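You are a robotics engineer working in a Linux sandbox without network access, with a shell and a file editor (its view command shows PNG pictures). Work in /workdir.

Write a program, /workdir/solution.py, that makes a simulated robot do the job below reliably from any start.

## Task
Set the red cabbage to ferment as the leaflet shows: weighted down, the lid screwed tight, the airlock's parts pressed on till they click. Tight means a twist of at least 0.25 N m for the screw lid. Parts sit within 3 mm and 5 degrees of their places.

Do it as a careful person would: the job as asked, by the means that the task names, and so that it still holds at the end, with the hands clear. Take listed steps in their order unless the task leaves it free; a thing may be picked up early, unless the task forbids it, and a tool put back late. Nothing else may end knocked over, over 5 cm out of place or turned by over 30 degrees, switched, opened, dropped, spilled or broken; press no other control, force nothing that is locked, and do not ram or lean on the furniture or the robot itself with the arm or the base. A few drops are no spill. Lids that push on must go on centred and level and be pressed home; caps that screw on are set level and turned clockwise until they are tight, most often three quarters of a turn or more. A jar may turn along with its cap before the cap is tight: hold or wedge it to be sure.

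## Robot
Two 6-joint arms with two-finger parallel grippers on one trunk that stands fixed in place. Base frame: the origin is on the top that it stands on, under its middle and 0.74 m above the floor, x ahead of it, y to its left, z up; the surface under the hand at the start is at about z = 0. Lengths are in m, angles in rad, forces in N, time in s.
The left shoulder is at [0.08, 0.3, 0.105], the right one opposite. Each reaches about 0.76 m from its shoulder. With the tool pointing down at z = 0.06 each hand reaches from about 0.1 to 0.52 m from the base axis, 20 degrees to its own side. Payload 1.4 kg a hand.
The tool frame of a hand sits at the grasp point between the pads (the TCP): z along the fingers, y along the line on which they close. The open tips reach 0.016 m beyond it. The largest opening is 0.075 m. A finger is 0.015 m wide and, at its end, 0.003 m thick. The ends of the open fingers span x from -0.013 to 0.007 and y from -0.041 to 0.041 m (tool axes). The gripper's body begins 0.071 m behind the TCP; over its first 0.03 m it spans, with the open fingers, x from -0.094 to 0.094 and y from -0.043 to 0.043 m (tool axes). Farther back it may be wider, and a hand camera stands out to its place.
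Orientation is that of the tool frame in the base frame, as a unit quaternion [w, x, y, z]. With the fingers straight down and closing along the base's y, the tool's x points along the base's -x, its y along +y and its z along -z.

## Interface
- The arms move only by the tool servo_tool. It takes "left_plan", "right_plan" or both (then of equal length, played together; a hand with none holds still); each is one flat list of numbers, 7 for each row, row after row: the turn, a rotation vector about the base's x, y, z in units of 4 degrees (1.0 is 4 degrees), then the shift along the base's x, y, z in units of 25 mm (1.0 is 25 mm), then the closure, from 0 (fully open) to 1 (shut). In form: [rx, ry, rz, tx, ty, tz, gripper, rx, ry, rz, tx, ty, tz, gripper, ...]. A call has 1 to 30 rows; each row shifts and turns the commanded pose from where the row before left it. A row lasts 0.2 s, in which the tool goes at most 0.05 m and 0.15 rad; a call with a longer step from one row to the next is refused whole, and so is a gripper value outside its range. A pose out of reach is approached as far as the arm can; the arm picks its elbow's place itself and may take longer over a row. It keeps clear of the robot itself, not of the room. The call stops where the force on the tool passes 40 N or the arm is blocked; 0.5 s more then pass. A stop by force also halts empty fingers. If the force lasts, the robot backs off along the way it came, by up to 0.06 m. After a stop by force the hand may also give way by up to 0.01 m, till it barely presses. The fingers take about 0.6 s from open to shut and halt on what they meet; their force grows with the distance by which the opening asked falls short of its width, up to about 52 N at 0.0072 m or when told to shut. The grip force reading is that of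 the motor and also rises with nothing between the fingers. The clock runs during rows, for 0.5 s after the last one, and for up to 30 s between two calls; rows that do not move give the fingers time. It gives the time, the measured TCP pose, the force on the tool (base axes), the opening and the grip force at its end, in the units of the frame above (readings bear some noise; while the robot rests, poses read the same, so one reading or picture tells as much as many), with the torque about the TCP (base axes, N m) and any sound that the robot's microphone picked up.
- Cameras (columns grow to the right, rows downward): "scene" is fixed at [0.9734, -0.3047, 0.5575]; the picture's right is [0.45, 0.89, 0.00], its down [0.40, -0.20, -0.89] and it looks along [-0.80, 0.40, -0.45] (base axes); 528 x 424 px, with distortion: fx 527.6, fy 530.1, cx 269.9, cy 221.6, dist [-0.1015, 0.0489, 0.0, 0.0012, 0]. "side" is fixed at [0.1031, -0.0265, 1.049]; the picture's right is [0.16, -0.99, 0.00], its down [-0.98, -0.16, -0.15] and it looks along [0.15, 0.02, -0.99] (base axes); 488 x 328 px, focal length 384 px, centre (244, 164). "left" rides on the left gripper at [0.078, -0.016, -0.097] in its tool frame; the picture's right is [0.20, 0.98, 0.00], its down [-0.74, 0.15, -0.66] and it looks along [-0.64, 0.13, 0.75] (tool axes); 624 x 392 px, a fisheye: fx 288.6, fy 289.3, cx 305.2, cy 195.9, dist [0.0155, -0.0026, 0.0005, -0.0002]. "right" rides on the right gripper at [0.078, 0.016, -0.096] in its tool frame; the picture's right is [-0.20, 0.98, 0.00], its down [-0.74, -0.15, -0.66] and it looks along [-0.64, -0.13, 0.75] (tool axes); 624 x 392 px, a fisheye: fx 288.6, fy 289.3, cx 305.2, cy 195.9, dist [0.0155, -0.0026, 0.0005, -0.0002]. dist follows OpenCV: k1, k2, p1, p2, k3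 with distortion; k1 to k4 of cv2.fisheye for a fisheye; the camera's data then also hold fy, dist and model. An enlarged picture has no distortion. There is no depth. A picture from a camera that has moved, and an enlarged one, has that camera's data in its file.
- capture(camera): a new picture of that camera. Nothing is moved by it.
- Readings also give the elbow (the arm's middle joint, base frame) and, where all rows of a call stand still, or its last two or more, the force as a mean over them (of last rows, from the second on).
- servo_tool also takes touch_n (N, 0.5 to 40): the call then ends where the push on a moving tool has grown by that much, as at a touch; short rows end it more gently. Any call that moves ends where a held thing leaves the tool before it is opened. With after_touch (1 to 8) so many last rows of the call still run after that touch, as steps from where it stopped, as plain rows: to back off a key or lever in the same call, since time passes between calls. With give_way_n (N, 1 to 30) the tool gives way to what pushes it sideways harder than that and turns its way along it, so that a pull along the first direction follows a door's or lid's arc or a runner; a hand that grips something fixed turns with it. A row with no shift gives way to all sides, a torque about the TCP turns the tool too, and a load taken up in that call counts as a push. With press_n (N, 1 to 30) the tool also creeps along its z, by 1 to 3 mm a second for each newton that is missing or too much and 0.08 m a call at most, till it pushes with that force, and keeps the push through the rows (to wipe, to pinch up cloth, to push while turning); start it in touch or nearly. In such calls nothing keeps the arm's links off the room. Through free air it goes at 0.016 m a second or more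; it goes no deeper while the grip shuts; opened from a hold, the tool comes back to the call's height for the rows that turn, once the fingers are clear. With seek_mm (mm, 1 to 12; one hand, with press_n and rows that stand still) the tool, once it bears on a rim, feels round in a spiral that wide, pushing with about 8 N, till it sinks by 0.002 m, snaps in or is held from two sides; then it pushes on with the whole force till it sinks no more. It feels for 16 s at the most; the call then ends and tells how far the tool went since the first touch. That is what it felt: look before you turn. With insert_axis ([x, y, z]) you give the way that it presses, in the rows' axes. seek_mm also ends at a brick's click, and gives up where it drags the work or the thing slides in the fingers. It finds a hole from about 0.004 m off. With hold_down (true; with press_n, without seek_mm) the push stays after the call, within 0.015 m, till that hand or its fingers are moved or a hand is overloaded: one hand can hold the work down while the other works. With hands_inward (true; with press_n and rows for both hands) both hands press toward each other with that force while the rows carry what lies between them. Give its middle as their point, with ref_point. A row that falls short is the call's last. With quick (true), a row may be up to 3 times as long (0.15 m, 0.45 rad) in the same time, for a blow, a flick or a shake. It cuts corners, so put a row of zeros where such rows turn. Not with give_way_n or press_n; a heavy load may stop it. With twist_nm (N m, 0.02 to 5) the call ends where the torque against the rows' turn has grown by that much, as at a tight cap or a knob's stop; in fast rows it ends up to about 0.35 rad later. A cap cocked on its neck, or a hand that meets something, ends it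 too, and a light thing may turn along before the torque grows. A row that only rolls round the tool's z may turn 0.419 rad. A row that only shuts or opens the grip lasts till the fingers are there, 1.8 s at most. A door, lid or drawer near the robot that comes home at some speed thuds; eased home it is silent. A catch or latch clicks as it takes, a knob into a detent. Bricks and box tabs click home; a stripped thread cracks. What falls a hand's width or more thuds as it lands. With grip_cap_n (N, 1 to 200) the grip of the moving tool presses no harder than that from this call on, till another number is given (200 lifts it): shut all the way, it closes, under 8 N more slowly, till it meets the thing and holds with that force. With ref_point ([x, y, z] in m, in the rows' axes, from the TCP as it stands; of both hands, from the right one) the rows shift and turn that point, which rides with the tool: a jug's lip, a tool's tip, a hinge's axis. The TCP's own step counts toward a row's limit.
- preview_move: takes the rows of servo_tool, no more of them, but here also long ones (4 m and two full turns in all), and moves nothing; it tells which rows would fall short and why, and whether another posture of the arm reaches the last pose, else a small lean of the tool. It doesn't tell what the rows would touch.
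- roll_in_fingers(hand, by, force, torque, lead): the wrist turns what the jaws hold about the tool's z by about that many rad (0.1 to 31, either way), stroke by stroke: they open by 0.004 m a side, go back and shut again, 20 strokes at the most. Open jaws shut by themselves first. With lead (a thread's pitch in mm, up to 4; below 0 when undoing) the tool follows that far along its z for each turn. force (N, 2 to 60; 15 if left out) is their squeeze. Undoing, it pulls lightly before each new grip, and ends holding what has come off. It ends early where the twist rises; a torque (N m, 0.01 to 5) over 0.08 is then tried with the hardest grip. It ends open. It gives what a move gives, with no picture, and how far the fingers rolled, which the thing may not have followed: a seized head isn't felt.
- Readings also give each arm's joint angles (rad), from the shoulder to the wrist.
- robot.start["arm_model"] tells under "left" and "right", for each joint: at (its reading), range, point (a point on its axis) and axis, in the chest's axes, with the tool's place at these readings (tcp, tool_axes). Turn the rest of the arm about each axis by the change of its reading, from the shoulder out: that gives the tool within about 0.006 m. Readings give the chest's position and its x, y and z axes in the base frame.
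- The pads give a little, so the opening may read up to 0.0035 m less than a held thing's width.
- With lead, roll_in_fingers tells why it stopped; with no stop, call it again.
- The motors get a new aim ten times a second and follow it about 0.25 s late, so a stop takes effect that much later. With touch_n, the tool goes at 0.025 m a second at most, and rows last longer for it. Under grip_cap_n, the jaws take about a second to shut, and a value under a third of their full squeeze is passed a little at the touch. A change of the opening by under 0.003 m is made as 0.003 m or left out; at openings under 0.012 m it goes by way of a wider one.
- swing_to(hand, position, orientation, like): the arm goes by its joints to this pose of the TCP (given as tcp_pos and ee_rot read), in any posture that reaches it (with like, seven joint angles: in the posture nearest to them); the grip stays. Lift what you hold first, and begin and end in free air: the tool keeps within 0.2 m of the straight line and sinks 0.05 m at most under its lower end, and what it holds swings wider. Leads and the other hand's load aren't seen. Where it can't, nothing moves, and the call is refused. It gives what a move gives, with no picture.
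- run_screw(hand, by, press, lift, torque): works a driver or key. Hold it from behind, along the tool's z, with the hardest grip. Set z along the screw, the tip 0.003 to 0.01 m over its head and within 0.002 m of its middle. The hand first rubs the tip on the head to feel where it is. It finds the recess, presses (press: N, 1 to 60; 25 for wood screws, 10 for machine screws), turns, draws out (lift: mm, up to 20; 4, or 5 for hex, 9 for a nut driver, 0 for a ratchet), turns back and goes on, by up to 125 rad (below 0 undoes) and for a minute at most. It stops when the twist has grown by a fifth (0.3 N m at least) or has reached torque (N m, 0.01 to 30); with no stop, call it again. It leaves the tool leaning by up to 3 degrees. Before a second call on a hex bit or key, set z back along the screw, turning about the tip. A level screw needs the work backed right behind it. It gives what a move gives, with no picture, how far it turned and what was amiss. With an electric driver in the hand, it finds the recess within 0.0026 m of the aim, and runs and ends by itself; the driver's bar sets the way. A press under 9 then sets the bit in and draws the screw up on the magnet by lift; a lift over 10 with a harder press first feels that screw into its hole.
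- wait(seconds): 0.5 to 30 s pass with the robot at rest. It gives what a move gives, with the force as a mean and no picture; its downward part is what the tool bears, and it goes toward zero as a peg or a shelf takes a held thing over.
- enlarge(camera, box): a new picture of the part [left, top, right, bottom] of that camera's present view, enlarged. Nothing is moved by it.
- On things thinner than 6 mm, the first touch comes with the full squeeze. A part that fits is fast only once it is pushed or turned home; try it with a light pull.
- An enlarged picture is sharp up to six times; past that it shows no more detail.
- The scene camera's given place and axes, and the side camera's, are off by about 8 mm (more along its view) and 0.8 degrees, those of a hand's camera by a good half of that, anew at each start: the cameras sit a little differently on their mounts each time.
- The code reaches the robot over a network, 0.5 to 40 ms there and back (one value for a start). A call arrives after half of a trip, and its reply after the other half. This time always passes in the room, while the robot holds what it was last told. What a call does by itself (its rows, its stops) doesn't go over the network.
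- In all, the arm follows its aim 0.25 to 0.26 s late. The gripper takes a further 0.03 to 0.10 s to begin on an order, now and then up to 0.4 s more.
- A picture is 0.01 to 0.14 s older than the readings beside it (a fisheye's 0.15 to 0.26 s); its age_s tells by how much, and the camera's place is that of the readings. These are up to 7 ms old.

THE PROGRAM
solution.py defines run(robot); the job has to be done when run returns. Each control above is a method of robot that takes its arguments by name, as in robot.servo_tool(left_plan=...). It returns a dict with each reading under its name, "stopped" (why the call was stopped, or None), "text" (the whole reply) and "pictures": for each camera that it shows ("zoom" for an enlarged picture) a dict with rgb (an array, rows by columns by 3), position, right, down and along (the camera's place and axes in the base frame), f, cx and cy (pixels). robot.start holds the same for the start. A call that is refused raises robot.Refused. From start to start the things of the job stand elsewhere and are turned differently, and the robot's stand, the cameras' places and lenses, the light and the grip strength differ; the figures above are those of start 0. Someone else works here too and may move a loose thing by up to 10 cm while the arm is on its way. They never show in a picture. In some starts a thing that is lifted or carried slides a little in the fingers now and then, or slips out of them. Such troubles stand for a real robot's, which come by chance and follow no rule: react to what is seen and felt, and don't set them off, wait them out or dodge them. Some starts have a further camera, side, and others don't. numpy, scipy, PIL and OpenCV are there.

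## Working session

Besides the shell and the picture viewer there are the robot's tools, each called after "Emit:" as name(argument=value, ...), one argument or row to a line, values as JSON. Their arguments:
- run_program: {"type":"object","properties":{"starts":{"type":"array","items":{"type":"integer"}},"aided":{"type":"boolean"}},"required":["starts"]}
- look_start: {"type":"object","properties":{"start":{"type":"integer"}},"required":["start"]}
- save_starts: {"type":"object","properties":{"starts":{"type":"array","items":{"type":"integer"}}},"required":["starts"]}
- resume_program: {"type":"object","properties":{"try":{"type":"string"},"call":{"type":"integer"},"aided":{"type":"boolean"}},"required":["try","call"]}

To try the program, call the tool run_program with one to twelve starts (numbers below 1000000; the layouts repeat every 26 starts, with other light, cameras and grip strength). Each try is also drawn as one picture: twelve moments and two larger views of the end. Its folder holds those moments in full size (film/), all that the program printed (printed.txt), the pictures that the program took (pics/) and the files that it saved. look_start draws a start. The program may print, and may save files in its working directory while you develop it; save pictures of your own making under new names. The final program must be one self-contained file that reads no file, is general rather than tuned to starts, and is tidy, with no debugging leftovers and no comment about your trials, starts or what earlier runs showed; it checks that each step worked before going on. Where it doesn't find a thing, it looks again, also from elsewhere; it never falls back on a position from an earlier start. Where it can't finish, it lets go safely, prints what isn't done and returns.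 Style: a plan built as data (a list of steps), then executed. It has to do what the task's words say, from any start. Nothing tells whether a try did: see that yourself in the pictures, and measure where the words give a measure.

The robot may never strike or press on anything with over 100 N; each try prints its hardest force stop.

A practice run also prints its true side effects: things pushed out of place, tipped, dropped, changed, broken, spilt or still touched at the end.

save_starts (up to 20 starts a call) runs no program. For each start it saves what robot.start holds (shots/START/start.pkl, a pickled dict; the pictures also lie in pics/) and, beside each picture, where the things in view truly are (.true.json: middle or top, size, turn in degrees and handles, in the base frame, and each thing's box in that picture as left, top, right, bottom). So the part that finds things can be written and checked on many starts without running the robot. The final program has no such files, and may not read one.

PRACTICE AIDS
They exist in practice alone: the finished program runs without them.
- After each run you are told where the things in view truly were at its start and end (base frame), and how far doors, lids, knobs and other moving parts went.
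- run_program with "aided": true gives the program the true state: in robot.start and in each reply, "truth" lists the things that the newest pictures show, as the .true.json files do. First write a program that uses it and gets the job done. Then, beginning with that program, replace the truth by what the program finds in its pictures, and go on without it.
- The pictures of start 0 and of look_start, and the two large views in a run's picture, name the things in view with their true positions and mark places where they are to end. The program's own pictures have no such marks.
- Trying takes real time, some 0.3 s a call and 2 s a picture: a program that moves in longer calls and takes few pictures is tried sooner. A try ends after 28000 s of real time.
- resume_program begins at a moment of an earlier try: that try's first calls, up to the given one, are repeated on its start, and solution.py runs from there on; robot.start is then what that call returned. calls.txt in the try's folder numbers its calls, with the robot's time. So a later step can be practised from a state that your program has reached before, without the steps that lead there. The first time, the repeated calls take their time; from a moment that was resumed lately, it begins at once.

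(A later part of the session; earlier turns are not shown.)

```bash
cd /workdir && cat src/g_job.py
```

```text
# ---------------------------------------------------------------- handling a part

def hold_of(kind, spin, tilt, side):
    """The tool's pose in the frame of a part that it holds."""
    axes = attitude(spin, tilt)
    pads = kind.grip_height * MM * UP + side * kind.grip_side * MM * axes[:, 1]
    return Pose(pads - axes @ PADS, axes)


@dataclass
class Grasp:
    taking: Pose    # the tool in the part's frame where the part waits
    putting: Pose   # the same where the part is to go


class Hands:
    """Takes parts and lets go of them."""

    def __init__(self, world, pilot, lookout):
        self.world, self.pilot, self.lookout = world, pilot, lookout

    def ways_to_take(self, arm, part, tilt, side):
        """The holds at this tilt in which the part can be taken, with their costs."""
        for turn in np.arange(-108, 109, 12) * DEG:
            hold = hold_of(part.kind, arm.heading(part.pose.p) + turn, tilt, side)
            tool = part.pose @ hold
            cost = self.pilot.awkwardness(arm, [tool, tool + 35 * MM * UP], part.opening(),
                                          [part, *self.world.arms])
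            if cost < np.inf:
                repeats = sum(np.linalg.norm(rotvec(tool.R @ R.T)) < 0.35 for R in part.tried)
                cost += 3 * self.pilot.obscurity(arm, tool + 12 * MM * UP, part)
                yield cost + 3 * tilt + 0.2 * turn ** 2 + 0.3 * repeats ** 2, hold

    def way_to_put(self, arm, part, step, tilt, side):
        """The best hold at this tilt in which the part can be put in, with its cost."""
        base = self.world.parts[step.base].pose
        ignored = [part, *self.world.arms, *self.world.assembly()]

        def cost(spin):
            tools = [hold_of(part.kind, spin + turn, tilt, side) + base.outer(height * MM * UP)
                     for height in (step.mouth + 24, step.seat)
                     for turn in {-step.sweep / 2, step.sweep / 2}]
            return self.pilot.awkwardness(arm, tools, part.opening(), ignored,
                                          0.3 if step.action == "press" else 0.15)

        least, spin = cheapest(cost, arm.heading(base.p), 15 * DEG, 1)
        return least, hold_of(part.kind, spin - step.sweep / 2, tilt, side)

    def choose_grasp(self, arm, part, step=None):
        """The best grasp for taking a part and, if a step is given, for putting it in."""
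        options = []
        for tilt in np.arange(0, 61, 5) * DEG:
            for side in (-1, 1) if part.kind.grip_side else (0,):
                extra, putting = self.way_to_put(arm, part, step, tilt, side) if step else (0, None)
                if extra < np.inf:
                    options += [(cost + extra, Grasp(taking, putting))
                                for cost, taking in self.ways_to_take(arm, part, tilt, side)]
            if len(options) > 45:
                break
        for _, grasp in sorted(options, key=lambda option: option[0]):
            nearest = part.pose @ grasp.taking + 6 * MM * unit(arm.foot - part.pose.p)
            joints = arm.solve(self.world.reading_for(arm, nearest))[0]
            if arm.reaches(arm.ascent(joints, nearest.p[2] + 40 * MM)[::-1]):
                return grasp
        return None

    def pick_up(self, arm, part, grasp):
        self.take(arm, part, grasp.taking)
        part.grasp, part.taken_from = grasp, self.world.pose(part)
        self.pilot.rise(arm, (40 if part.kind.rest else 15) * MM)

    def take(self, arm, part, hold):
        """Comes down on a part, looking at it on the way, and grips it."""
        hover = self.world.top_near(part) + 30 * MM - (part.pose @ hold).outer(PADS)[2]
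        part.tried.append((part.pose @ hold).R)
        self.pilot.travel(arm, part.pose @ hold + hover * UP, part.opening())
        for heights in ((hover, 12 * MM), (12 * MM, MM)):
            expected = part.pose.p
            self.world.unsettle(part)
            self.lookout.locate(arm, part)
            if np.linalg.norm(part.pose.p - expected) > 12 * MM:
                raise Setback(f"the {part.name} has been moved")
            tools = [part.pose @ hold + height * UP for height in heights]
            self.pilot.glide(arm, *tools, pace=10 * MM, rest=1)
        self.seize(arm, part, hold)

    def seize(self, arm, part, hold):
        """Shuts the fingers on a part, which brings it midway between them."""
        self.pilot.settle(arm, part.pose @ hold, tolerance=MM)
        arm.grip(part.kind.grip_force)
        if not part.fills(arm.opening):
            arm.open(max(part.opening(), arm.opening + 8 * MM))
            self.world.forget(part)
            raise Setback(f"the fingers missed the {part.name}")
        held = self.world.tool(arm).inverse() @ part.pose
        aside = held.outer(hold.outer(PADS))[1]
        self.world.put(part, held + [0, -aside, 0], np.zeros((6, 6)), holder=arm)
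        self.world.unsettle(part, 0.7)

    def let_go(self, part, pose, gap, base=None):
        """Opens the fingers; the part should come to rest in this pose."""
        part.holder.open(part.opening(gap))
        self.world.strain(part.holder)
        self.world.put(part, pose, World.DROP, base=base)

    def set_down(self, part):
        """Sets a part down in the handiest of the places that parts have been taken from."""
        world, arm = self.world, part.holder
        options = []
        for other in world.parts.values():
            if other.taken_from and bool(other.kind.rest) == bool(part.kind.rest):
                place = np.r_[other.taken_from.p[:2], part.taken_from.p[2]]
                for turn in np.arange(0, 360, 20) * DEG:
                    pose = Pose(place, rot(turn * UP) @ part.taken_from.R)
                    tool = pose @ part.pose.inverse()
                    cost = self.pilot.awkwardness(arm, [tool + 5 * MM * UP, tool + 40 * MM * UP])
                    cost += 10 * abs(np.linalg.norm(place - arm.foot) - 0.28)
                    options.append((cost + 0.2 * arm.solve(tool)[0][5] ** 2, pose))
        _, pose = min(options, key=lambda option: option[0])
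        tool = pose @ part.pose.inverse()
        self.pilot.travel(arm, tool + 40 * MM * UP)
        self.pilot.glide(arm, tool + 40 * MM * UP, tool + 3 * MM * UP, pace=8 * MM, rest=1)
        self.let_go(part, Pose(pose.p), 9)
        self.world.unsettle(part)
        self.pilot.rise(arm, 30 * MM)


# ---------------------------------------------------------------- the job

class Job:
    ATTEMPTS = 7
    LEAD = 4.2 * MM                     # of the lid's thread
    TWIST = 0.4                         # N m, well over what counts as tight
    PUSHES = (10, 15, 19, 22, 25, 28)   # N, tried in turn on a push fit

    def __init__(self, robot):
        self.troubles = (Setback, robot.Refused)
        self.world = World([Arm(robot, "left"), Arm(robot, "right")])
        self.pilot = Pilot(self.world)
        self.lookout = Lookout(self.world, self.pilot)
        self.hands = Hands(self.world, self.pilot, self.lookout)
        self.worker = self.world.arms[0]

    def fetch(self, part, step):
        """Picks the part up, with the nearer hand if that one can."""
        for arm in sorted(self.world.arms, key=lambda a: np.linalg.norm(a.foot - part.pose.p)):
            self.worker = arm
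            self.lookout.make_way(self.world.partner(arm), part)
            if grasp := self.hands.choose_grasp(arm, part, step):
                return self.hands.pick_up(arm, part, grasp)
            if grasp := self.hands.choose_grasp(arm, part):
                self.hands.pick_up(arm, part, grasp)
                self.hands.set_down(part)
                raise Setback(f"the {part.name} lay awkwardly and had to be moved first")
        raise Setback(f"no hand reaches the {part.name}")

    def tool_for(self, part, base, height):
        """The tool's pose that holds the part upright at a height over the base's foot."""
        axes = part.grasp.putting.R
        axes = turn_onto(axes @ part.pose.axis, UP) @ axes
        return Pose(base.pose.outer(height * MM * UP) - axes @ part.pose.p, axes)

    def offer(self, part, base, step):
        """Brings the part right over its base."""
        world, arm = self.world, part.holder
        self.pilot.travel(arm, self.tool_for(part, base, step.mouth + 22))
        for height, doubt in ((step.mouth + 9, 1), (step.mouth + 2.5, 0.4)):
            world.unsettle(base, doubt)
            world.unsettle(part, doubt)
            seen = self.lookout.watch_with_both(arm, part, base)
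            if base not in seen:
                world.forget(base)
            if len(seen) < 2:
                raise Setback(f"the {part.name} is not seen over the {base.name}")
            self.pilot.settle(arm, self.tool_for(part, base, height), part.pose.p, 2 * doubt * MM)
        arm.heard = ""

    def placing(self, part, base):
        """A part's height over its base's foot and offset from its axis (mm), and its lean."""
        pose = self.world.pose(part)
        x, y, z = base.pose.inner(pose.p) / MM
        return z, np.hypot(x, y), angle_between(pose.axis, UP)

    def is_in(self, part, base, step):
        height, offset, lean = self.placing(part, base)
        highest = max(step.mouth - 3.2, step.seat + step.fall + 3.5)
        return step.seat - 8 < height < highest and offset < 5 and lean < 12 * DEG

    def lower(self, part, base, height):
        way = self.placing(part, base)[0] - height
        if way > 0.5:
            tool = self.world.tool(part.holder) + -way * MM * UP
            self.pilot.glide(part.holder, tool, pace=4 * MM, rest=1)

    def glance(self, part, base):
        """Has both hands see how a part sits on its base."""
        if part.holder:
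            self.world.strain(part.holder)
            self.world.unsettle(part)
        self.world.unsettle(base, 0.4)
        return self.lookout.watch_with_both(self.worker, part, base)

    def insert(self, part, base, step):
        """Lowers the part as far as it goes freely, making sure that it has cleared the rim."""
        too_deep = max(0, part.kind.grip_height - part.pose.inner(PADS)[2] / MM)   # in the fingers
        lowest = min(step.seat + step.fall + too_deep, step.mouth - 5)
        self.lower(part, base, max(step.mouth - 9, lowest))
        self.glance(part, base)
        if not self.is_in(part, base, step):
            if step.action == "press":   # a keyed part is offered at another turn next time
                part.grasp.putting = Pose(R=rot(step.sweep / 3 * UP)) @ part.grasp.putting
            raise Setback(f"the {part.name} is caught on the {base.name}")
        self.lower(part, base, lowest)

    def leave(self, part, base, height, gap):
        self.hands.let_go(part, Pose(base.pose.outer(height * MM * UP)), gap, base)

    def lay(self, part, base, step):
        """Leaves the part on its seat and takes the hand up clear of it."""
        world, arm = self.world, part.holder
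        self.leave(part, base, step.seat, step.ease)
        self.pilot.rise(arm, world.top_near(part) + 28 * MM - world.tool(arm).p[2])

    def bear_down(self, part, forces, turn=0.0):
        """Pushes on a part with each force in turn, twisting it on each time, until it clicks."""
        world, arm = self.world, part.holder
        tool, pivot, asked = world.tool(arm), world.pose(part).p, arm.reading
        for force in forces:
            turned = tool.moved(np.r_[0, 0, 0, turn * UP], pivot)
            reading = world.reading_for(arm, turned)
            if arm.has_heard_click() or arm.force > 30 or arm.solve(reading)[1] < 0:
                break
            tool, start, asked = turned, asked, arm.bearing_down(reading, force)
            arm.play([asked], start=start, pace=8 * MM, rest=1)
            tool.p[2] = min(tool.p[2], world.tool(arm).p[2] + force * arm.GIVE)
        arm.play([world.reading_for(arm, tool)], start=asked, pace=15 * MM)

    def press(self, part, base, step):
        """Pushes the part home. One that goes down without a click is twisted until it takes."""
        self.bear_down(part, self.PUSHES)
        if step.sweep and not part.holder.has_heard_click():
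            self.bear_down(part, [8] * 9, step.sweep / 9)
        if not part.holder.has_heard_click():
            raise Setback(f"the {part.name} has not clicked")
        self.lay(part, base, step)

    def swing(self, arm, pivot, angle, lead=0.0):
        """Poses, as the motors read them, that swing the tool about an upright axis."""
        tool, count = self.world.tool(arm), int(abs(angle) / (6.5 * DEG)) + 2
        screw = np.r_[lead / (2 * np.pi) * UP, UP]
        return [self.world.reading_for(arm, tool.moved(turn * screw, pivot))
                for turn in np.linspace(0, angle, count)]

    def screw(self, part, base, step):
        """Turns the lid clockwise until it is tight. Bearing down on it keeps the jar still."""
        arm, world = part.holder, self.world
        for force in np.linspace(7, 20, 16):
            pivot = world.pose(part).outer(part.kind.grip_height * MM * UP)
            free = self.swing(arm, pivot, step.sweep, self.LEAD)
            loaded = [arm.bearing_down(pose, force) for pose in free]
            arm.play(loaded[:1], start=free[0], pace=15 * MM)
            if arm.play(loaded[1:], start=loaded[0], twist_nm=self.TWIST)["stopped"]:
                return self.lay(part, base, step)
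            arm.play(free[-1:], start=loaded[-1], pace=20 * MM)
            self.leave(part, base, self.placing(part, base)[0], 9)
            self.glance(part, base)
            back = self.swing(arm, part.pose.p, -step.sweep)
            arm.play([pose + 2 * MM * UP for pose in back], rest=1)
            self.lookout.watch(arm, part, base)
            self.hands.seize(arm, part, part.grasp.putting)
        raise Setback(f"the {part.name} does not get tight")

    def is_seated(self, part, base, step):
        if part not in self.glance(part, base):
            self.world.loosen([part], 16 * World.DROP)
            if part not in self.glance(part, base):
                part.fitted = False
                self.world.forget(part)
                raise Setback(f"the {part.name} is not seen on the {base.name}")
        height, offset, lean = self.placing(part, base)
        proud = height + part.shape.radius / MM * np.sin(lean) - step.seat
        return proud < max(3.5, 0.6 * step.fall) and offset < 5

    def recover(self, part, base, step):
        """After a setback, lets go of a part that is in its base, and notices one that slipped."""
        part.holder.play([], rest=6)
        slipped = not part.fills(part.holder.opening)
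        over = base.pose and self.placing(part, base)[1] < 15
        if over and (slipped or self.is_in(part, base, step)):
            self.lay(part, base, step)
        elif slipped:
            self.world.forget(part)

    def carry_out(self, step):
        """Takes a step from whatever state it is in to its end."""
        part, base = self.world.parts[step.part], self.world.parts[step.base]
        if part.holder:
            self.recover(part, base, step)
        self.lookout.search(self.worker, [part, base])
        if part.fitted:
            if self.is_seated(part, base, step) and step.action == "lay":
                return
            self.hands.take(self.worker, part, part.grasp.putting)
        elif not part.holder:
            self.fetch(part, step)
        if not self.is_in(part, base, step):
            self.offer(part, base, step)
        self.insert(part, base, step)
        getattr(self, step.action)(part, base, step)
        if not self.is_seated(part, base, step):
            raise Setback(f"the {part.name} sits askew on the {base.name}")

    def achieve(self, step):
        for _ in range(self.ATTEMPTS):
            try:
                self.carry_out(step)
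                return True
            except self.troubles as trouble:
                print(f"Setback with the {step.part}: {trouble}")
        return False

    def retire(self, arm):
        """Sets down what the hand still holds and takes it clear."""
        try:
            if part := self.world.load(arm):
                self.hands.set_down(part)
            self.pilot.travel(arm, self.lookout.station(arm, 0))
        except self.troubles as trouble:
            print(f"The {arm.name} hand could not withdraw: {trouble}")

    def work(self, plan):
        left = list(plan)
        while left and self.achieve(left[0]):
            left.pop(0)
        for arm in (self.worker, self.world.partner(self.worker)):
            self.retire(arm)
        print("Not done: " + ", ".join(step.part for step in left) if left else "Done.")


def run(robot):
    Job(robot).work(PLAN)
```

```bash
cd /workdir && cat src/d_world.py src/f_lookout.py
```

```text
# ---------------------------------------------------------------- where things truly are

class Part:
    def __init__(self, name):
        self.name = name
        self.kind = KINDS[name.split()[0]]
        self.shape = Revolved(self.kind)
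        self.pose = None      # in the holder's tool frame while held; None until found
        self.holder = None
        self.grasp = None
        self.fallen = False   # it may lie anyhow, also off the board
        self.tried = []       # the tool's axes in earlier attempts to take it
        self.fitted = name == "jar"   # it belongs to the assembly

    def postures(self):
        """The ways in which it may rest, over the origin."""
        if not self.fallen:
            yield Pose((BOARD_TOP + self.kind.rest * MM) * UP)
            return
        floors = [BOARD_TOP / 2] + [BLOCK_TOP - 6 * MM] * bool(self.kind.rest)
        for floor, lean in product(floors, np.radians(self.kind.leans)):
            count = int(2 * np.pi * np.sin(lean) * self.shape.size / (8 * MM)) + 1
            for turn in np.linspace(0, 2 * np.pi, count, False):
                yield self.shape.resting(rot(turn * UP) @ rot([0, lean, 0]), floor * UP)

    def opening(self, gap=9):
        return min((self.kind.grip_width + 2 * gap) * MM, FULL_OPENING)

    def fills(self, opening):
        """Whether fingers that have shut to this opening hold it. Rubber gives in the grip."""
        return 0.6 * self.kind.grip_width < opening / MM < self.kind.grip_width + 5


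class World:
    """A Kalman filter over the arms' errors, the cameras' mounts and the parts' poses."""
    PLAY = spread(1.2 * MM, 1.2 * MM, 0.3 * DEG, 0.3 * DEG)   # what no model of an arm tells
    SLIDE = np.diag([1.5 * MM, 0.5 * MM, 1.5 * MM, 1.5 * DEG, 3 * DEG, 1.5 * DEG]) ** 2
    PUSH = spread(2.5 * MM, 0.2 * MM)
    DROP = spread(MM, 2 * MM, 1.5 * DEG)
    LEAST_SUPPORT = 0.33
    CLEAR_SUPPORT = 0.42
    SIGHT = 0.48   # farther off, the parts are too small to be told apart

    def __init__(self, arms):
        self.arms = arms
        self.parts = {name: Part(name) for name in ["jar"] + [step.part for step in PLAN]}
        blocks = {name: np.zeros(6) for name in self.parts}
        for arm in arms:
            blocks[arm.name, "errors"] = np.ones(arm.error_modes(arm.joints).shape[1])
            blocks[arm.name, "mount"] = np.diag(spread(4.5 * MM, 5 * MM, 0.4 * DEG, 0.4 * DEG))
            blocks[arm.name, "play"] = np.diag(self.PLAY)
        ends = np.cumsum([len(block) for block in blocks.values()])
        self.at = {key: slice(end - len(blocks[key]), end) for key, end in zip(blocks, ends)}
        self.covariance = np.diag(np.concatenate(list(blocks.values())))
        self.state = np.zeros(ends[-1])
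        self.last_joints = {arm.name: arm.joints for arm in arms}
        self.sockets = {}        # places of the block, known from the parts that stood in it
        self.cleared = []        # places on the board that parts have been taken from
        self.middle = None       # where the jar first stood
        self.stack = {}          # the assembly's poses on the jar while the jar is missing

    def partner(self, arm):
        return next(other for other in self.arms if other is not arm)

    def error(self, arm, joints):
        modelled = arm.error_modes(joints) @ self.state[self.at[arm.name, "errors"]]
        return modelled + self.memory(arm, joints) * self.state[self.at[arm.name, "play"]]

    def memory(self, arm, joints):
        """How much of the play that was last seen still holds in another posture."""
        return np.exp(-np.linalg.norm(joints - self.last_joints[arm.name]) / 0.8)

    def tool(self, arm):
        return arm.reading.moved(self.error(arm, arm.joints))

    def camera(self, arm):
        return self.tool(arm) @ arm.mount.moved(self.state[self.at[arm.name, "mount"]], np.zeros(3))

    def reading_for(self, arm, tool):
        """What the motors have to read for the tool to be truly there."""
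        reading = tool
        for _ in range(2):
            reading = tool.moved(-self.error(arm, arm.solve(reading)[0]))
        return reading

    def pose(self, part):
        return self.tool(part.holder) @ part.pose if part.holder else part.pose

    def load(self, arm):
        return next((part for part in self.known() if part.holder is arm), None)

    def known(self):
        return [part for part in self.parts.values() if part.pose is not None]

    def missing(self):
        return [part for part in self.parts.values() if part.pose is None and part not in self.stack]

    def assembly(self):
        return [part for part in self.known() if part.fitted]

    def top_near(self, part):
        """The height of the highest thing at or right beside a part."""
        return max(each.shape.span(each.pose)[1] for each in self.known()
                   if np.linalg.norm((each.pose.p - part.pose.p)[:2]) < 70 * MM)

    def put(self, part, pose, covariance, holder=None, base=None):
        """Starts a part's estimate anew; on a base it shares that base's uncertainty."""
        part.pose, part.holder = pose, holder
        part.fitted = base is not None or part.name == "jar"
        own, P = self.at[part.name], self.covariance
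        P[own] = P[self.at[base.name]] if base else 0
        P[:, own] = P[:, self.at[base.name]] if base else 0
        P[own, own] += covariance

    def forget(self, part):
        """A part is no longer where it was. The assembly goes missing as a whole."""
        jar = self.parts["jar"]
        lost = self.assembly() if part.fitted else [part]
        self.stack.update({p: p.pose + -jar.pose.p for p in lost if p.fitted and p is not jar})
        for each in lost:
            each.pose = each.holder = None

    def lose(self, part):
        """A part has fallen, and may lie anywhere."""
        part.fitted, part.fallen = False, True
        self.forget(part)

    def welcome(self, part):
        """Takes in a part that was just found, with all that its place tells."""
        if part.kind.rest and not part.fallen:
            self.sockets[part] = part.pose.p
        if part.name == "jar":
            while self.stack:
                rider, pose = self.stack.popitem()
                self.put(rider, pose + part.pose.p, spread(0.5 * MM, 0.5 * MM), base=part)
            self.middle = self.middle or part.pose

    def loosen(self, parts, covariance):
        """The parts may have moved together."""
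        for a in parts:
            for b in parts:
                self.covariance[self.at[a.name], self.at[b.name]] += covariance

    def unsettle(self, part, scale=1.0):
        """The part may have slid in the fingers, or been pushed where it stands."""
        if part.holder:
            lever = transfer(part.pose.p - PADS)
            self.loosen([part], scale ** 2 * lever @ self.SLIDE @ lever.T)
        else:
            self.loosen(self.assembly() if part.fitted else [part], scale ** 2 * self.PUSH)

    def strain(self, arm):
        """The arm bears on something, and bends in a way that its motors do not read."""
        play = self.at[arm.name, "play"]
        self.covariance[play, play] += 3 * self.PLAY

    def photograph(self, arm, points):
        for each in self.arms:
            kept, play = 0.9 * self.memory(each, each.joints), self.at[each.name, "play"]
            self.state[play] *= kept
            self.covariance[play] *= kept
            self.covariance[:, play] *= kept
            self.covariance[play, play] += (1 - kept ** 2) * self.PLAY
            self.last_joints[each.name] = each.joints
        return arm.photograph(self.camera(arm).inner(points))

    def tool_rows(self, arm, pivot):
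        rows = np.zeros((6, len(self.state)))
        lever = transfer(pivot - arm.reading.p)
        rows[:, self.at[arm.name, "errors"]] = lever @ arm.error_modes(arm.joints)
        rows[:, self.at[arm.name, "play"]] = lever
        return rows

    def screens(self, arm, but):
        """All that may hide a part from the arm's camera, in that camera's frame."""
        things = [(part.shape, self.pose(part)) for part in self.known() if part is not but]
        things += [(Fingers(each.opening), self.tool(each)) for each in self.arms]
        back = self.camera(arm).inverse()
        return [(shape, back @ pose) for shape, pose in things if back.outer(pose.p)[2] > 0]

    def compare(self, arm, view, part):
        """Fits a part in a view. Gives the match and what ties it to the filter's state."""
        pose, camera, tool = self.pose(part), self.camera(arm), self.tool(arm)
        rows = -self.tool_rows(arm, pose.p)
        rows[:, self.at[arm.name, "mount"]] = -transfer(pose.p - tool.p, tool.R)
        rows[:, self.at[part.name]] = np.eye(6)
        if part.holder:
            rows += self.tool_rows(part.holder, pose.p)
            rows[:, self.at[part.name]] = transfer(np.zeros(3), self.tool(part.holder).R)
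        rows = transfer(np.zeros(3), camera.R.T) @ rows
        seen = camera.inverse() @ pose
        bias = spread(0.2 * MM, 0.2 * MM, *[0.2 * MM / part.shape.size + 0.1 * DEG] * 2)
        bias[:3, :3] += np.outer(seen.p, seen.p) * (0.15 * MM / part.shape.radius) ** 2
        from_middle = transfer(-seen.axis * part.shape.height / 2)
        doubt = rows @ self.covariance @ rows.T + from_middle @ bias @ from_middle.T
        return view.match(part.shape, seen, doubt, self.screens(arm, part)), rows, doubt

    def absorb(self, match, rows, doubt):
        link = self.covariance @ rows.T
        self.state += link @ np.linalg.solve(doubt, match.twist)
        gain = match.information @ np.linalg.inv(np.eye(6) + doubt @ match.information)
        self.covariance -= link @ ((gain + gain.T) / 2) @ link.T
        for part in self.parts.values():
            if part.pose is not None:
                part.pose = part.pose.moved(self.state[self.at[part.name]])
            self.state[self.at[part.name]] = 0

    def observe(self, arm, view, part, least=LEAST_SUPPORT):
        match, rows, doubt = self.compare(arm, view, part)
        surprise = match.twist @ np.linalg.solve(doubt, match.twist)
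        if match.support < least * part.kind.plain or surprise > 20:
            return False
        self.absorb(match, rows, doubt)
        return True

    def in_plain_view(self, arm, view, part):
        seen = self.camera(arm).inverse() @ self.pose(part)
        points = surround(seen, part.shape.radius, 0.5 * part.shape.height, part.shape.height)
        visible = view.shows(points) & (np.linalg.norm(points, axis=1) < self.SIGHT)
        for screen, place in self.screens(arm, part):
            visible &= ~screen.hides(place.inner(points), place.inverse().p)
        return visible.mean() > 0.55

    def observe_fingers(self, arm, view):
        """Learns how the camera sits on its mount from where it sees its own fingers."""
        seen = self.camera(arm).inverse() @ self.tool(arm)
        rows = np.zeros((6, len(self.state)))
        rows[:, self.at[arm.name, "mount"]] = -transfer(np.zeros(3), seen.R)
        doubt = rows @ self.covariance @ rows.T + spread(0.2 * MM, 0.3 * MM, 0.2 * DEG, 0.2 * DEG)
        match = view.match(Fingers(arm.opening), seen, doubt)
        if match.support > 0.55:
            self.absorb(match, rows, doubt)
            return True
        return False

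    def placings(self, arm, view, part, posture):
        """Places in the view where the part may rest in this posture, each with a rough score."""
        tile, pitch = 40 * MM, 2.5 * MM
        back, shape = self.camera(arm).inverse(), part.shape
        fingers = [(Fingers(arm.opening), back @ self.tool(arm))]
        ticks = np.arange(-tile / 2, tile / 2, pitch)
        shifts = np.array([(x, y, 0) for x in ticks for y in ticks])
        moves, inside = (shifts @ back.R.T)[:, None], interior(shape)
        for x, y in product(np.arange(0.06, 0.62, tile), np.arange(-0.44, 0.45, tile)):
            pose = posture + [x, y, 0]
            seen = back @ pose
            if not view.shows(shape.middle(seen)) or np.linalg.norm(shape.middle(seen)) > self.SIGHT:
                continue
            fit = self.is_free(part, shape.middle(pose) + shifts)
            if part.kind.hue:
                fit &= view.has_hue(seen.outer(inside) + moves, part.kind.hue).mean(axis=1) > 0.4
            if not fit.any():
                continue
            points, normals = view.outline(shape, seen, fingers)
            if len(points) >= view.FEWEST_POINTS:
                scores = view.rough_support(view.project(points + moves[fit]), normals, 2)
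                yield scores.max(), pose + shifts[fit][scores.argmax()]

    def is_free(self, part, places):
        free = np.ones(len(places), bool)
        for other in self.known():
            if other is not part and not other.holder:
                gap = np.linalg.norm((places - other.pose.p)[:, :2], axis=1)
                free &= gap > 0.8 * max(other.shape.radius, part.shape.radius)
        return free

    def suppose(self, part, pose, doubt):
        """Puts a missing part somewhere on trial."""
        covariance = spread(doubt, 0.4 * MM)
        if part.fallen:
            lever = transfer(pose.p - part.shape.middle(pose))
            covariance = lever @ spread(7 * MM, 7 * MM, 10 * DEG, 10 * DEG) @ lever.T
        self.put(part, pose, covariance)

    def sift(self, arm, view, part, poses):
        """Fits a missing part near each of these poses. Gives the good fits, the best first."""
        fits = []
        for pose in poses:
            self.suppose(part, pose, 3 * MM)
            if self.in_plain_view(arm, view, part):
                match, rows, doubt = self.compare(arm, view, part)
                change = self.covariance @ rows.T @ np.linalg.solve(doubt, match.twist)
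                if match.support > 0.4 * part.kind.plain:
                    fits.append((match.support, pose.moved(change[self.at[part.name]])))
        part.pose = None
        return best_first(fits)

    def discover(self, arm, view, part):
        """Looks for a part all over a view. Gives the poses that it may have, the best first."""
        rough = best_first(placing for posture in part.postures()
                           for placing in self.placings(arm, view, part, posture))
        return self.sift(arm, view, part, rough[:14 if part.fallen else 3])


def best_first(scored):
    return [thing for _, thing in sorted(scored, key=lambda item: -item[0])]


def interior(shape):
    """Points that lie well inside a shape's solid."""
    ring = (shape.solid[:, 0].min() + shape.solid[:, 0].max()) / 2
    return np.array([(ring * np.cos(a), ring * np.sin(a), share * shape.solid[:, 1].max())
                     for a in np.arange(8) * np.pi / 4 for share in (0.7, 0.9)])


def surround(pose, radius, low, high):
    """Points around a stretch of a pose's z axis."""
    return pose.outer([(radius * np.cos(a), radius * np.sin(a), z)
                       for a in np.arange(12) * np.pi / 6 for z in (low, high)])


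# ---------------------------------------------------------------- looking

class Lookout:
    """Decides which pictures to take, and from where."""
    # x, y toward the arm's own side, z, tilt and roll in degrees
    STATIONS = [(0.22, 0.26, 0.21, 20, 35), (0.22, 0.32, 0.20, 20, 100), (0.26, 0.13, 0.23, 18, 70),
                (0.27, 0.15, 0.23, 18, -100), (0.22, 0.32, 0.20, 20, -70), (0.36, 0.28, 0.20, 18, 20),
                (0.245, 0.45, 0.22, 22, 0)]
    WIDE = np.array([(-0.68, 0, 1), (0.68, 0, 1), (0, -0.8, 1), (0, 0.25, 1)])

    def __init__(self, world, pilot):
        self.world, self.pilot = world, pilot

    def close_up(self, arm, parts):
        points = [surround(self.world.pose(part), part.shape.radius + 16 * MM, -10 * MM,
                           part.shape.height + 10 * MM) for part in parts]
        return self.world.photograph(arm, np.vstack(points))

    def track(self, arm, view, part):
        """Sees a part in a view, also if it has slid or been pushed a little."""
        if self.world.observe(arm, view, part):
            return True
        before = self.world.covariance.copy()
        self.world.strain(arm)
        self.world.unsettle(part, 4 if part.holder else 7)
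        if self.world.observe(arm, view, part, World.CLEAR_SUPPORT):
            return True
        self.world.covariance = before
        return False

    def locate(self, arm, part):
        if not self.track(arm, self.close_up(arm, [part]), part):
            self.world.forget(part)
            raise Setback(f"the {part.name} is not where it was")

    def watch(self, arm, part, base):
        """Looks at a part and its base. Gives those that were seen."""
        view = self.close_up(arm, [part, base])
        order = [part, base] if part.holder is arm else [base, part]
        return {each for each in order if self.track(arm, view, each)}

    def watch_with_both(self, worker, part, base):
        onlooker = self.world.partner(worker)
        self.stand_by(onlooker)
        return self.watch(onlooker, part, base) | self.watch(worker, part, base)

    def scan(self, arm):
        """Takes a wide picture, and looks in it for the parts that are missing."""
        world = self.world
        view = world.photograph(arm, world.camera(arm).outer(self.WIDE))
        world.observe_fingers(arm, view)
        for part in world.known():
            if world.in_plain_view(arm, view, part):
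                world.observe(arm, view, part, 0.55)
        surest_first = lambda part: (not part.kind.hue, -part.kind.plain, -part.shape.radius)
        for part in sorted(world.missing(), key=surest_first):
            if poses := world.discover(arm, view, part):
                self.confirm(arm, part, poses)

    def confirm(self, arm, part, poses):
        """Decides by a close look which of these poses a missing part has, if any."""
        world, part.pose = self.world, poses[0]
        view = self.close_up(arm, [part])
        for pose in world.sift(arm, view, part, poses)[:1] if part.fallen else poses[:1]:
            world.suppose(part, pose, 8 * MM)
            if world.observe(arm, view, part, World.CLEAR_SUPPORT):
                world.welcome(part)
            else:
                part.pose = None

    def station(self, arm, number):
        x, y, z, tilt, roll = self.STATIONS[number]
        place = np.array([x, y * arm.side, z])
        roll = rot([0, 0, arm.side * roll * DEG])
        return Pose(place, attitude(arm.heading(place), tilt * DEG) @ roll)

    def stand_by(self, arm):
        """Takes the idle hand to where it sees the jar's top across the other hand's view."""
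        jar = self.world.parts["jar"].pose.p

        def post(heading):
            place = jar + [-0.19 * np.cos(heading), -0.19 * np.sin(heading), 0.23]
            outward = rot(10 * DEG * np.cross(unit(place - arm.foot - place[2] * UP), UP))
            return Pose(place, outward @ attitude(heading, 24 * DEG))

        def cost(heading):
            return self.pilot.awkwardness(arm, [post(heading)])

        tool = self.world.tool(arm)
        nearest = post(np.arctan2(jar[1] - tool.p[1], jar[0] - tool.p[0]))
        if np.linalg.norm(tool.twist_to(nearest) * np.repeat([1, 0.2], 3)) > 40 * MM:
            _, heading = cheapest(cost, arm.heading(jar) - arm.side * 10 * DEG, 10 * DEG, 5)
            self.pilot.travel(arm, post(heading), FULL_OPENING)

    def make_way(self, arm, part):
        """Takes the idle hand to where it does not hinder the other one in fetching a part."""
        if np.linalg.norm(part.pose.p - arm.foot) < 0.3:
            self.pilot.travel(arm, self.station(arm, -1))
        else:
            self.stand_by(arm)

    def search(self, first, needed):
        """Goes from station to station, beginning with this arm, while a needed part is missing."""
        if all(part.pose for part in needed):
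            return
        for number in range(len(self.STATIONS)):
            for arm in (first, self.world.partner(first)):
                if not self.world.missing():
                    return
                station = self.station(arm, number)
                if self.pilot.awkwardness(arm, [station]) < 3:
                    self.pilot.travel(arm, station, None if self.world.load(arm) else FULL_OPENING)
                    self.scan(arm)
        for part in needed:
            if not part.pose:
                raise Setback(f"the {part.name} is nowhere to be seen")
```

```bash
cd /workdir && cat src/e_pilot.py src/c_arm.py
```

```text
# ---------------------------------------------------------------- moving among the things

@dataclass
class Route:
    cost: float          # the room that it lacks, and a little for its detour
    heights: np.ndarray  # to which the tool rises at either end
    detour: np.ndarray   # of the joints halfway
    postures: list


class Pilot:
    """Takes the tools to true poses, clear of all that is known."""
    ROOM = 25 * MM   # a gap that is wide enough not to matter
    # Off the board other things may stand: direction (x, y), distance from the jar, and height.
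    OUTSKIRTS = [(1, 0, 0.18, 0.07), (1, 0, 0.20, 0.13), (1, 0, 0.23, 0.27), (0, -1, 0.43, 0.12),
                 (0, 1, 0.52, 2.0)]
    # Lamps may hang over the table's far corners: the wrist stays short of this plane on its side.
    OVERHEAD = np.array([0.64, 0.69, 0.34]), 0.70

    def __init__(self, world):
        self.world = world

    def columns(self, but=()):
        """What stands in the way, as upright cylinders (x, y, radius, top)."""
        rows = [(0, 0, 2.0, BOARD_TOP), (0, 0, 0.06, 2.0)]
        rows += [(*arm.foot[:2], 0.052, 0.135) for arm in self.world.arms]
        rows += [(*place[:2], 33 * MM, BLOCK_TOP) for place in self.world.sockets.values()]
        for x, y, distance, top in self.OUTSKIRTS if self.world.middle else ():
            rows.append((*self.world.middle.p[:2] + (distance + 3) * np.array([x, y]), 3, top))
        for part in self.world.known():
            if not part.holder and part not in but:
                lean = np.hypot(*part.pose.axis[:2])
                for radius, height in part.shape.shoulders:
                    x, y, z = part.pose.outer(height * UP)
                    rows.append((x, y, radius, z + radius * lean))
        return np.array(rows)

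    def body(self, arm, joints, opening):
        """The arm as groups of spheres: fingers, hand, forearm and what it carries."""
        links = arm.links(joints)
        tool = links[-1].moved(self.world.error(arm, joints))
        groups = [*arm.spheres(tool, opening), beads(links[2].p, links[4].p, 0.045)]
        if part := self.world.load(arm):
            rims = surround(tool @ part.pose, part.shape.radius, 0, part.shape.height)
            groups.append(np.c_[rims, np.zeros(len(rims))])
        return groups, beads(links[1].p, links[2].p, 0.04)

    def gaps(self, arm, postures, opening, but=()):
        """For each posture, the gap between each group of spheres and each obstacle."""
        columns = self.columns(but)
        other = self.world.partner(arm)
        groups, upper_arm = self.body(other, other.joints, other.opening)
        partner = np.vstack([*groups, upper_arm])
        normal, limit = self.OVERHEAD
        table = []
        for joints in postures:
            groups, upper_arm = self.body(arm, joints, opening)
            row = [sphere_gap(groups[1], upper_arm),
                   limit - (groups[2] @ np.r_[normal * [1, arm.side, 1], 1]).max()]
            for spheres in groups:
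                row += [*(column_gaps(spheres, columns) - spheres[:, 3:]).min(axis=0)]
                row += [] if other in but else [sphere_gap(spheres, partner)]
            table.append(row)
        return np.array(table)

    def awkwardness(self, arm, tools, opening=FULL_OPENING, but=(), joint_room=0.2):
        """A cost for these tool poses: infinite where they are out of reach or would collide."""
        postures, rooms = zip(*(arm.solve(self.world.reading_for(arm, tool)) for tool in tools))
        if min(rooms) < 0:
            return np.inf
        gaps = self.gaps(arm, postures, opening, but).min(axis=0)
        if gaps.min() < -2 * MM:
            return np.inf
        return (np.maximum(0, 1 - np.r_[gaps / self.ROOM, min(rooms) / joint_room]) ** 2).sum()

    def obscurity(self, arm, tool, part):
        """The share of a part that other things hide from the camera of a hand in this pose."""
        rim = surround(part.pose, part.shape.radius, 0.7 * part.shape.height, part.shape.height)
        rays = np.linspace(rim, (tool @ arm.mount).p, 20)[1:]
        return (column_gaps(rays, self.columns([part])) < 0).any(axis=(0, 2)).mean()

    def route(self, arm, goal, opening):
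        """Postures that lead up, across and down to the goal, no higher or wider than is needed."""
        ends, rooms = zip(arm.solve(arm.reading), arm.solve(goal))
        if rooms[1] < -arm.LIMIT_MARGIN:
            raise Setback(f"the {arm.name} hand cannot reach that far")
        wanted = np.minimum(self.gaps(arm, ends, opening).min(axis=0) - MM, self.ROOM)

        def trial(heights, detour=np.zeros(6)):
            rise, fall = (arm.ascent(*end) for end in zip(ends, np.minimum(heights, 0.38)))
            across = arm.within_limits(bow(rise[-1], fall[-1], detour))
            postures = [*rise, *across[1:-1], *fall[::-1]]
            lack = np.maximum(wanted - self.gaps(arm, postures, opening).min(axis=0), 0)
            cost = np.linalg.norm(lack) + 5 * MM * np.linalg.norm(detour)
            return Route(cost, heights, detour, postures)

        random, level = np.random.default_rng(0), max(arm.reading.p[2], goal.p[2])
        best = None
        for number in range(150):
            if number < 10:
                route = trial(np.full(2, level + 0.03 * number))
            else:
                route = trial(random.normal(best.heights, 0.04), random.normal(best.detour, 0.12))
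            if not best or route.cost < best.cost:
                if route.cost < 8 * MM and not arm.reaches(route.postures[1:]):
                    route.cost += 8 * MM
                best = route if not best or route.cost < best.cost else best
            if best.cost <= (1.5 + 0.06 * number) * MM:
                break
        if best.cost > 0.8 * self.ROOM:
            raise Setback(f"there is no free way for the {arm.name} hand")
        return best.postures

    def travel(self, arm, tool, opening=None):
        route = self.route(arm, self.world.reading_for(arm, tool), opening or arm.opening)
        if opening:
            arm.aim_opening(opening)
        arm.play([arm.links(joints)[-1] for joints in route[1:]], rest=2)
        if np.linalg.norm(arm.reading.p - arm.links(route[-1])[-1].p) > 30 * MM:
            raise Setback("the hand did not get there")

    def rise(self, arm, height):
        postures = arm.ascent(arm.solve(arm.reading)[0], arm.reading.p[2] + height)
        arm.play([arm.links(joints)[-1] for joints in postures[1:]], pace=9 * MM, rest=1)

    def glide(self, arm, *tools, **options):
        return arm.play([self.world.reading_for(arm, tool) for tool in tools], **options)

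    def settle(self, arm, tool, point=PADS, tolerance=0.7 * MM):
        """Works against the joints' friction until a point of the tool is where it should be."""
        for turn in range(6):
            now = self.world.tool(arm)
            place = now.outer(point)
            twist = np.r_[tool.outer(point) - place, now.twist_to(tool)[3:]]
            miss = np.linalg.norm(twist[:3] * [1, 1, 0.6])
            if miss > 4 * MM or np.linalg.norm(twist[3:]) > (1 + 0.3 * turn) * DEG:
                arm.play([arm.reading.moved(twist, place)], rest=1, pace=8 * MM)
            elif miss > tolerance:
                arm.nudge(twist[:3], place - now.p)
            else:
                return


def bow(a, b, detour):
    """Postures from a to b that start and end gently, and lie off the straight way by detour."""
    count = int((np.abs(b - a) + 2 * np.abs(detour)).max() / 0.055) + 2
    share = (1 - np.cos(np.linspace(0, np.pi, count)[:, None])) / 2
    return a + share * (b - a) + np.sin(np.pi * share) * detour


def beads(a, b, radius):
    return np.c_[np.linspace(a, b, 7), np.full(7, radius)]


def column_gaps(points, columns):
    aside = np.linalg.norm(points[..., None, :2] - columns[:, :2], axis=-1) - columns[:, 2]
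    above = points[..., 2:3] - columns[:, 3]
    return np.where((aside > 0) & (above > 0), np.hypot(aside, above), np.maximum(aside, above))


def sphere_gap(some, others):
    between = np.linalg.norm(some[:, None, :3] - others[:, :3], axis=2)
    return (between - some[:, 3:] - others[:, 3]).min()


def cheapest(cost, middle, stride, count):
    """The least cost, and its angle, among angles around a preferred one."""
    turns = stride * np.arange(-count, count + 1)
    return min((cost(middle + turn) + 0.2 * turn ** 2, middle + turn) for turn in turns)


# ---------------------------------------------------------------- an arm as its motors tell it

class Arm:
    JOINTS = [0, 1, 3, 4, 5, 6]
    LIMIT_MARGIN = 0.05
    ROWS_PER_CALL = 30
    STIFFNESS = np.array([350, 350, 350, 13, 13, 10])   # N m per rad
    GIVE = 0.35 * MM   # per N, of the links and the pads
    FINGER = MM * np.array([(5, 1, 10, 3), (-3, 1, 9, 3), (4, 2, -2, 4), (-12, 2, -2, 4),
                            (4, 3, -15, 5), (-22, 3, -15, 5)]
                           + [(x, 7, -32, 8) for x in (2, -17, -35)]
                           + [(x, 12, -55, 14) for x in (-2, -28, -54, -80)])
    HAND = MM * np.array([(x, y, -78, 20) for x in (-15, -45, -75) for y in (-30, 30)]
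                         + [(-44, 0, -110, 35), (-44, 0, -160, 40)])

    def __init__(self, robot, name):
        self.robot, self.name = robot, name
        model, chest = robot.start["arm_model"][name], np.array(robot.start["chest position"])
        self.home = np.array(model["at"])[self.JOINTS]
        self.low, self.high = np.array(model["range"])[self.JOINTS].T
        self.low[2] = 0.3   # the elbow stays bent
        self.points = np.array(model["point"])[self.JOINTS] + chest
        self.axes = unit(np.array(model["axis"])[self.JOINTS])
        tool_axes = Rotation.from_matrix(np.array(model["tool_axes"]).T).as_matrix()
        self.tool = Pose(chest + model["tcp"], tool_axes)
        self.foot = self.points[0] * [1, 1, 0]
        self.side = np.sign(self.foot[1])
        self.closure = 0.0
        self.heard = ""
        self.note(robot.start)
        self.lens = robot.start["pictures"][name]
        self.mount = self.reading.inverse() @ camera_pose(self.lens)

    def note(self, reply):
        turn = Rotation.from_quat(np.roll(reply[self.name + "_ee_rot"], -1))
        self.reading = Pose(reply[self.name + "_tcp_pos"], turn.as_matrix())
        self.joints = np.array(reply[self.name + "_joint angles"])[self.JOINTS]
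        self.opening = reply[self.name + "_width"]
        self.force = np.linalg.norm(reply[self.name + "_wrist_force"])
        self.heard += str(reply.get("heard", ""))

    def has_heard_click(self):
        return "snap" in self.heard or "click" in self.heard

    def heading(self, point):
        return np.arctan2(point[1] - self.foot[1], point[0] - self.foot[0])

    def links(self, joints):
        """The frame at each joint, then the tool's."""
        frames, carried = [], Pose()
        for point, axis, change in zip(self.points, self.axes, joints - self.home):
            frames.append(Pose(carried.outer(point), carried.R))
            turn = rot(axis * change)
            carried = carried @ Pose(point - turn @ point, turn)
        return frames + [carried @ self.tool]

    def jacobian(self, links):
        axes = np.array([link.R @ axis for link, axis in zip(links, self.axes)])
        levers = links[-1].p - np.array([link.p for link in links[:-1]])
        return np.c_[np.cross(axes, levers), axes].T

    def solve(self, pose):
        """Joint angles for a pose, and how far they stay from their limits (below 0: no reach)."""
        joints = self.home.copy()
        joints[0] = self.heading(pose.p) * self.axes[0, 2]
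        for _ in range(25):
            links = self.links(joints)
            miss, J = links[-1].twist_to(pose), self.jacobian(links)
            if np.abs(miss).max() < 1e-5:
                room = np.minimum(joints - self.low, self.high - joints)
                return joints, room.min() - self.LIMIT_MARGIN
            change = np.linalg.solve(J.T @ J + 1e-6 * np.eye(6), J.T @ miss)
            joints = joints + change * min(1, 0.5 / np.abs(change).max())
        return joints, -1.0

    def within_limits(self, joints):
        return np.clip(joints, self.low + self.LIMIT_MARGIN, self.high - self.LIMIT_MARGIN)

    def ascent(self, joints, height):
        """Postures that raise the tool straight up, as far as the joints allow."""
        postures = [joints]
        while len(postures) < 20:
            links = self.links(postures[-1])
            rise = min(height - links[-1].p[2], 8 * MM * min(len(postures), 3))
            if rise < 2 * MM:
                break
            J = self.jacobian(links) * np.repeat([1, 0.1], 3)[:, None]
            J[:, 2] *= postures[-1][2] > 0.65   # a nearly straight elbow is left as it is
            for _ in range(2):
                wish = postures[-1] + np.linalg.solve(J.T @ J + 2e-5 * np.eye(6), J[2] * rise)
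                J = J * (wish == self.within_limits(wish))
            postures.append(self.within_limits(wish))
        return postures

    def error_modes(self, joints):
        """The tool's twist for one standard deviation of each way in which an arm is off."""
        links = self.links(joints)
        J, tool = self.jacobian(links), links[-1]
        masses = [(1, 1.4, (links[1].p + links[2].p) / 2), (2, 1.0, (links[2].p + links[3].p) / 2),
                  (3, 0.45, links[4].p), (5, 1.0, tool.outer([-0.044, 0, -0.11]))]
        load = [sum(9.8 * mass * np.cross(UP, place - links[j].p) @ J[3:, j]
                    for last, mass, place in masses if last >= j) for j in range(6)]
        modes = [J * [0.015, 0.015, 0.015, 0.04, 0.04, 0.04],
                 J * load * [0, 0.002, 0.002, 0.008, 0.015, 0.01]]
        for link, shift in zip(links, (3, 1, 1, 1, 1, 1, 6)):
            modes.append(transfer(tool.p - link.p, link.R) * ([shift * MM] * 3 + [0.003] * 3))
        return np.hstack(modes)

    def spheres(self, tool, opening):
        """The fingers, and the rest of the hand, as spheres (x, y, z, radius)."""
        finger = self.FINGER + [0, opening / 2, 0, 0]
        camera = self.mount.outer([0, 0, -14 * MM])
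        stalk = [(*(camera + [-0.04, 0, -0.008]), 0.014), (*camera, 0.019),
                 (*(self.mount.p - 0.023 * UP), 0.025)]
        groups = [np.vstack([finger, finger * [1, -1, 1, 1]]), np.vstack([self.HAND, stalk])]
        return [np.c_[tool.outer(group[:, :3]), group[:, 3]] for group in groups]

    def bearing_down(self, pose, force):
        """What to ask of the soft joints so that the tool, held at pose, pushes straight down."""
        joints = self.solve(pose + -force * self.GIVE * UP)[0]
        J = transfer(pose.R @ PADS) @ self.jacobian(self.links(joints))
        return self.links(self.within_limits(joints - force * J[2] / self.STIFFNESS))[-1]

    def rows(self, poses, start, pace):
        """Rows that lead through poses (as the motors read them), none longer than pace."""
        rows = []
        for last, pose in zip([start, *poses], poses):
            shift, turn = np.split(last.twist_to(pose), 2)
            count = int(max(np.linalg.norm(shift), 0.3 * np.linalg.norm(turn)) / pace) + 1
            rows += [[*turn / (4 * DEG * count), *shift / (25 * MM * count), self.closure]] * count
        return rows

    def plan(self, rows):
        return {self.name + "_plan": np.ravel(rows).astype(float).tolist()}

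    def reaches(self, postures):
        """Whether the robot itself, which keeps clear of its own body, would take these postures."""
        approach = np.linspace(self.joints, postures[0], 4)[1:-1]
        path = [*approach, *postures[::len(postures) // 28 + 1]]
        rows = self.rows([self.links(joints)[-1] for joints in path], self.reading, np.inf)
        text = self.robot.preview_move(**self.plan(rows))["text"]
        last_short = re.search(r"fall short: row (?:\d+, )*(\d+)", text)
        return not last_short or int(last_short[1]) <= len(approach)

    def play(self, poses, rest=0, pace=38 * MM, start=None, **options):
        """Runs through poses. Start is the pose last asked for, where that is not the present one."""
        rows = self.rows(poses, start or self.reading, pace) + [[0] * 6 + [self.closure]] * rest
        for first in range(0, len(rows), self.ROWS_PER_CALL):
            plan = self.plan(rows[first:first + self.ROWS_PER_CALL])
            reply = self.robot.servo_tool(**plan, **options)
            self.note(reply)
            if "twist_nm" in options and "torque" in (reply["stopped"] or ""):
                break
            if reply["stopped"]:
                raise Setback(reply["stopped"])
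        return reply

    def nudge(self, shift, lever):
        """Shifts a point of the tool a little; without the wrist, which sticks, where that works."""
        J = self.jacobian(self.links(self.joints))[:, :3]
        twist = J @ np.linalg.solve((transfer(lever) @ J)[:3], shift)
        slight = np.linalg.norm(twist[3:]) < 1.5 * DEG
        self.play([self.reading.moved(twist) if slight else self.reading + shift])

    def aim_opening(self, opening):
        """The fingers go there along with the next move."""
        self.closure = float(np.clip(1 - opening / FULL_OPENING, 0, 1))

    def open(self, opening):
        self.aim_opening(opening)
        self.play([], rest=1)

    def grip(self, force):
        self.aim_opening(0)
        self.play([], rest=2, grip_cap_n=force)

    def photograph(self, rays):
        """An enlarged picture of the directions given in the camera's frame."""
        lens = self.lens
        aside = np.hypot(rays[:, :1], rays[:, 1:2]) + 1e-9
        off_axis = np.arctan2(aside, rays[:, 2:])
        if lens.get("model") != "fisheye":
            off_axis = np.tan(np.minimum(off_axis, 1.3))
        pixels = [lens["cx"], lens["cy"]] + lens["f"] * off_axis * rays[:, :2] / aside
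        size = np.array(lens["rgb"].shape[1::-1])
        low, high = np.clip([pixels.min(axis=0), pixels.max(axis=0)], 0, size)
        half = np.clip((high - low) / 2, 50, 175)
        middle = np.clip((low + high) / 2, half, size - half)
        box = [int(v) for v in np.r_[middle - half, middle + half]]
        picture = self.robot.enlarge(camera=self.name, box=box)["pictures"]["zoom"]
        self.reading = camera_pose(picture) @ self.mount.inverse()
        return View(picture)
```

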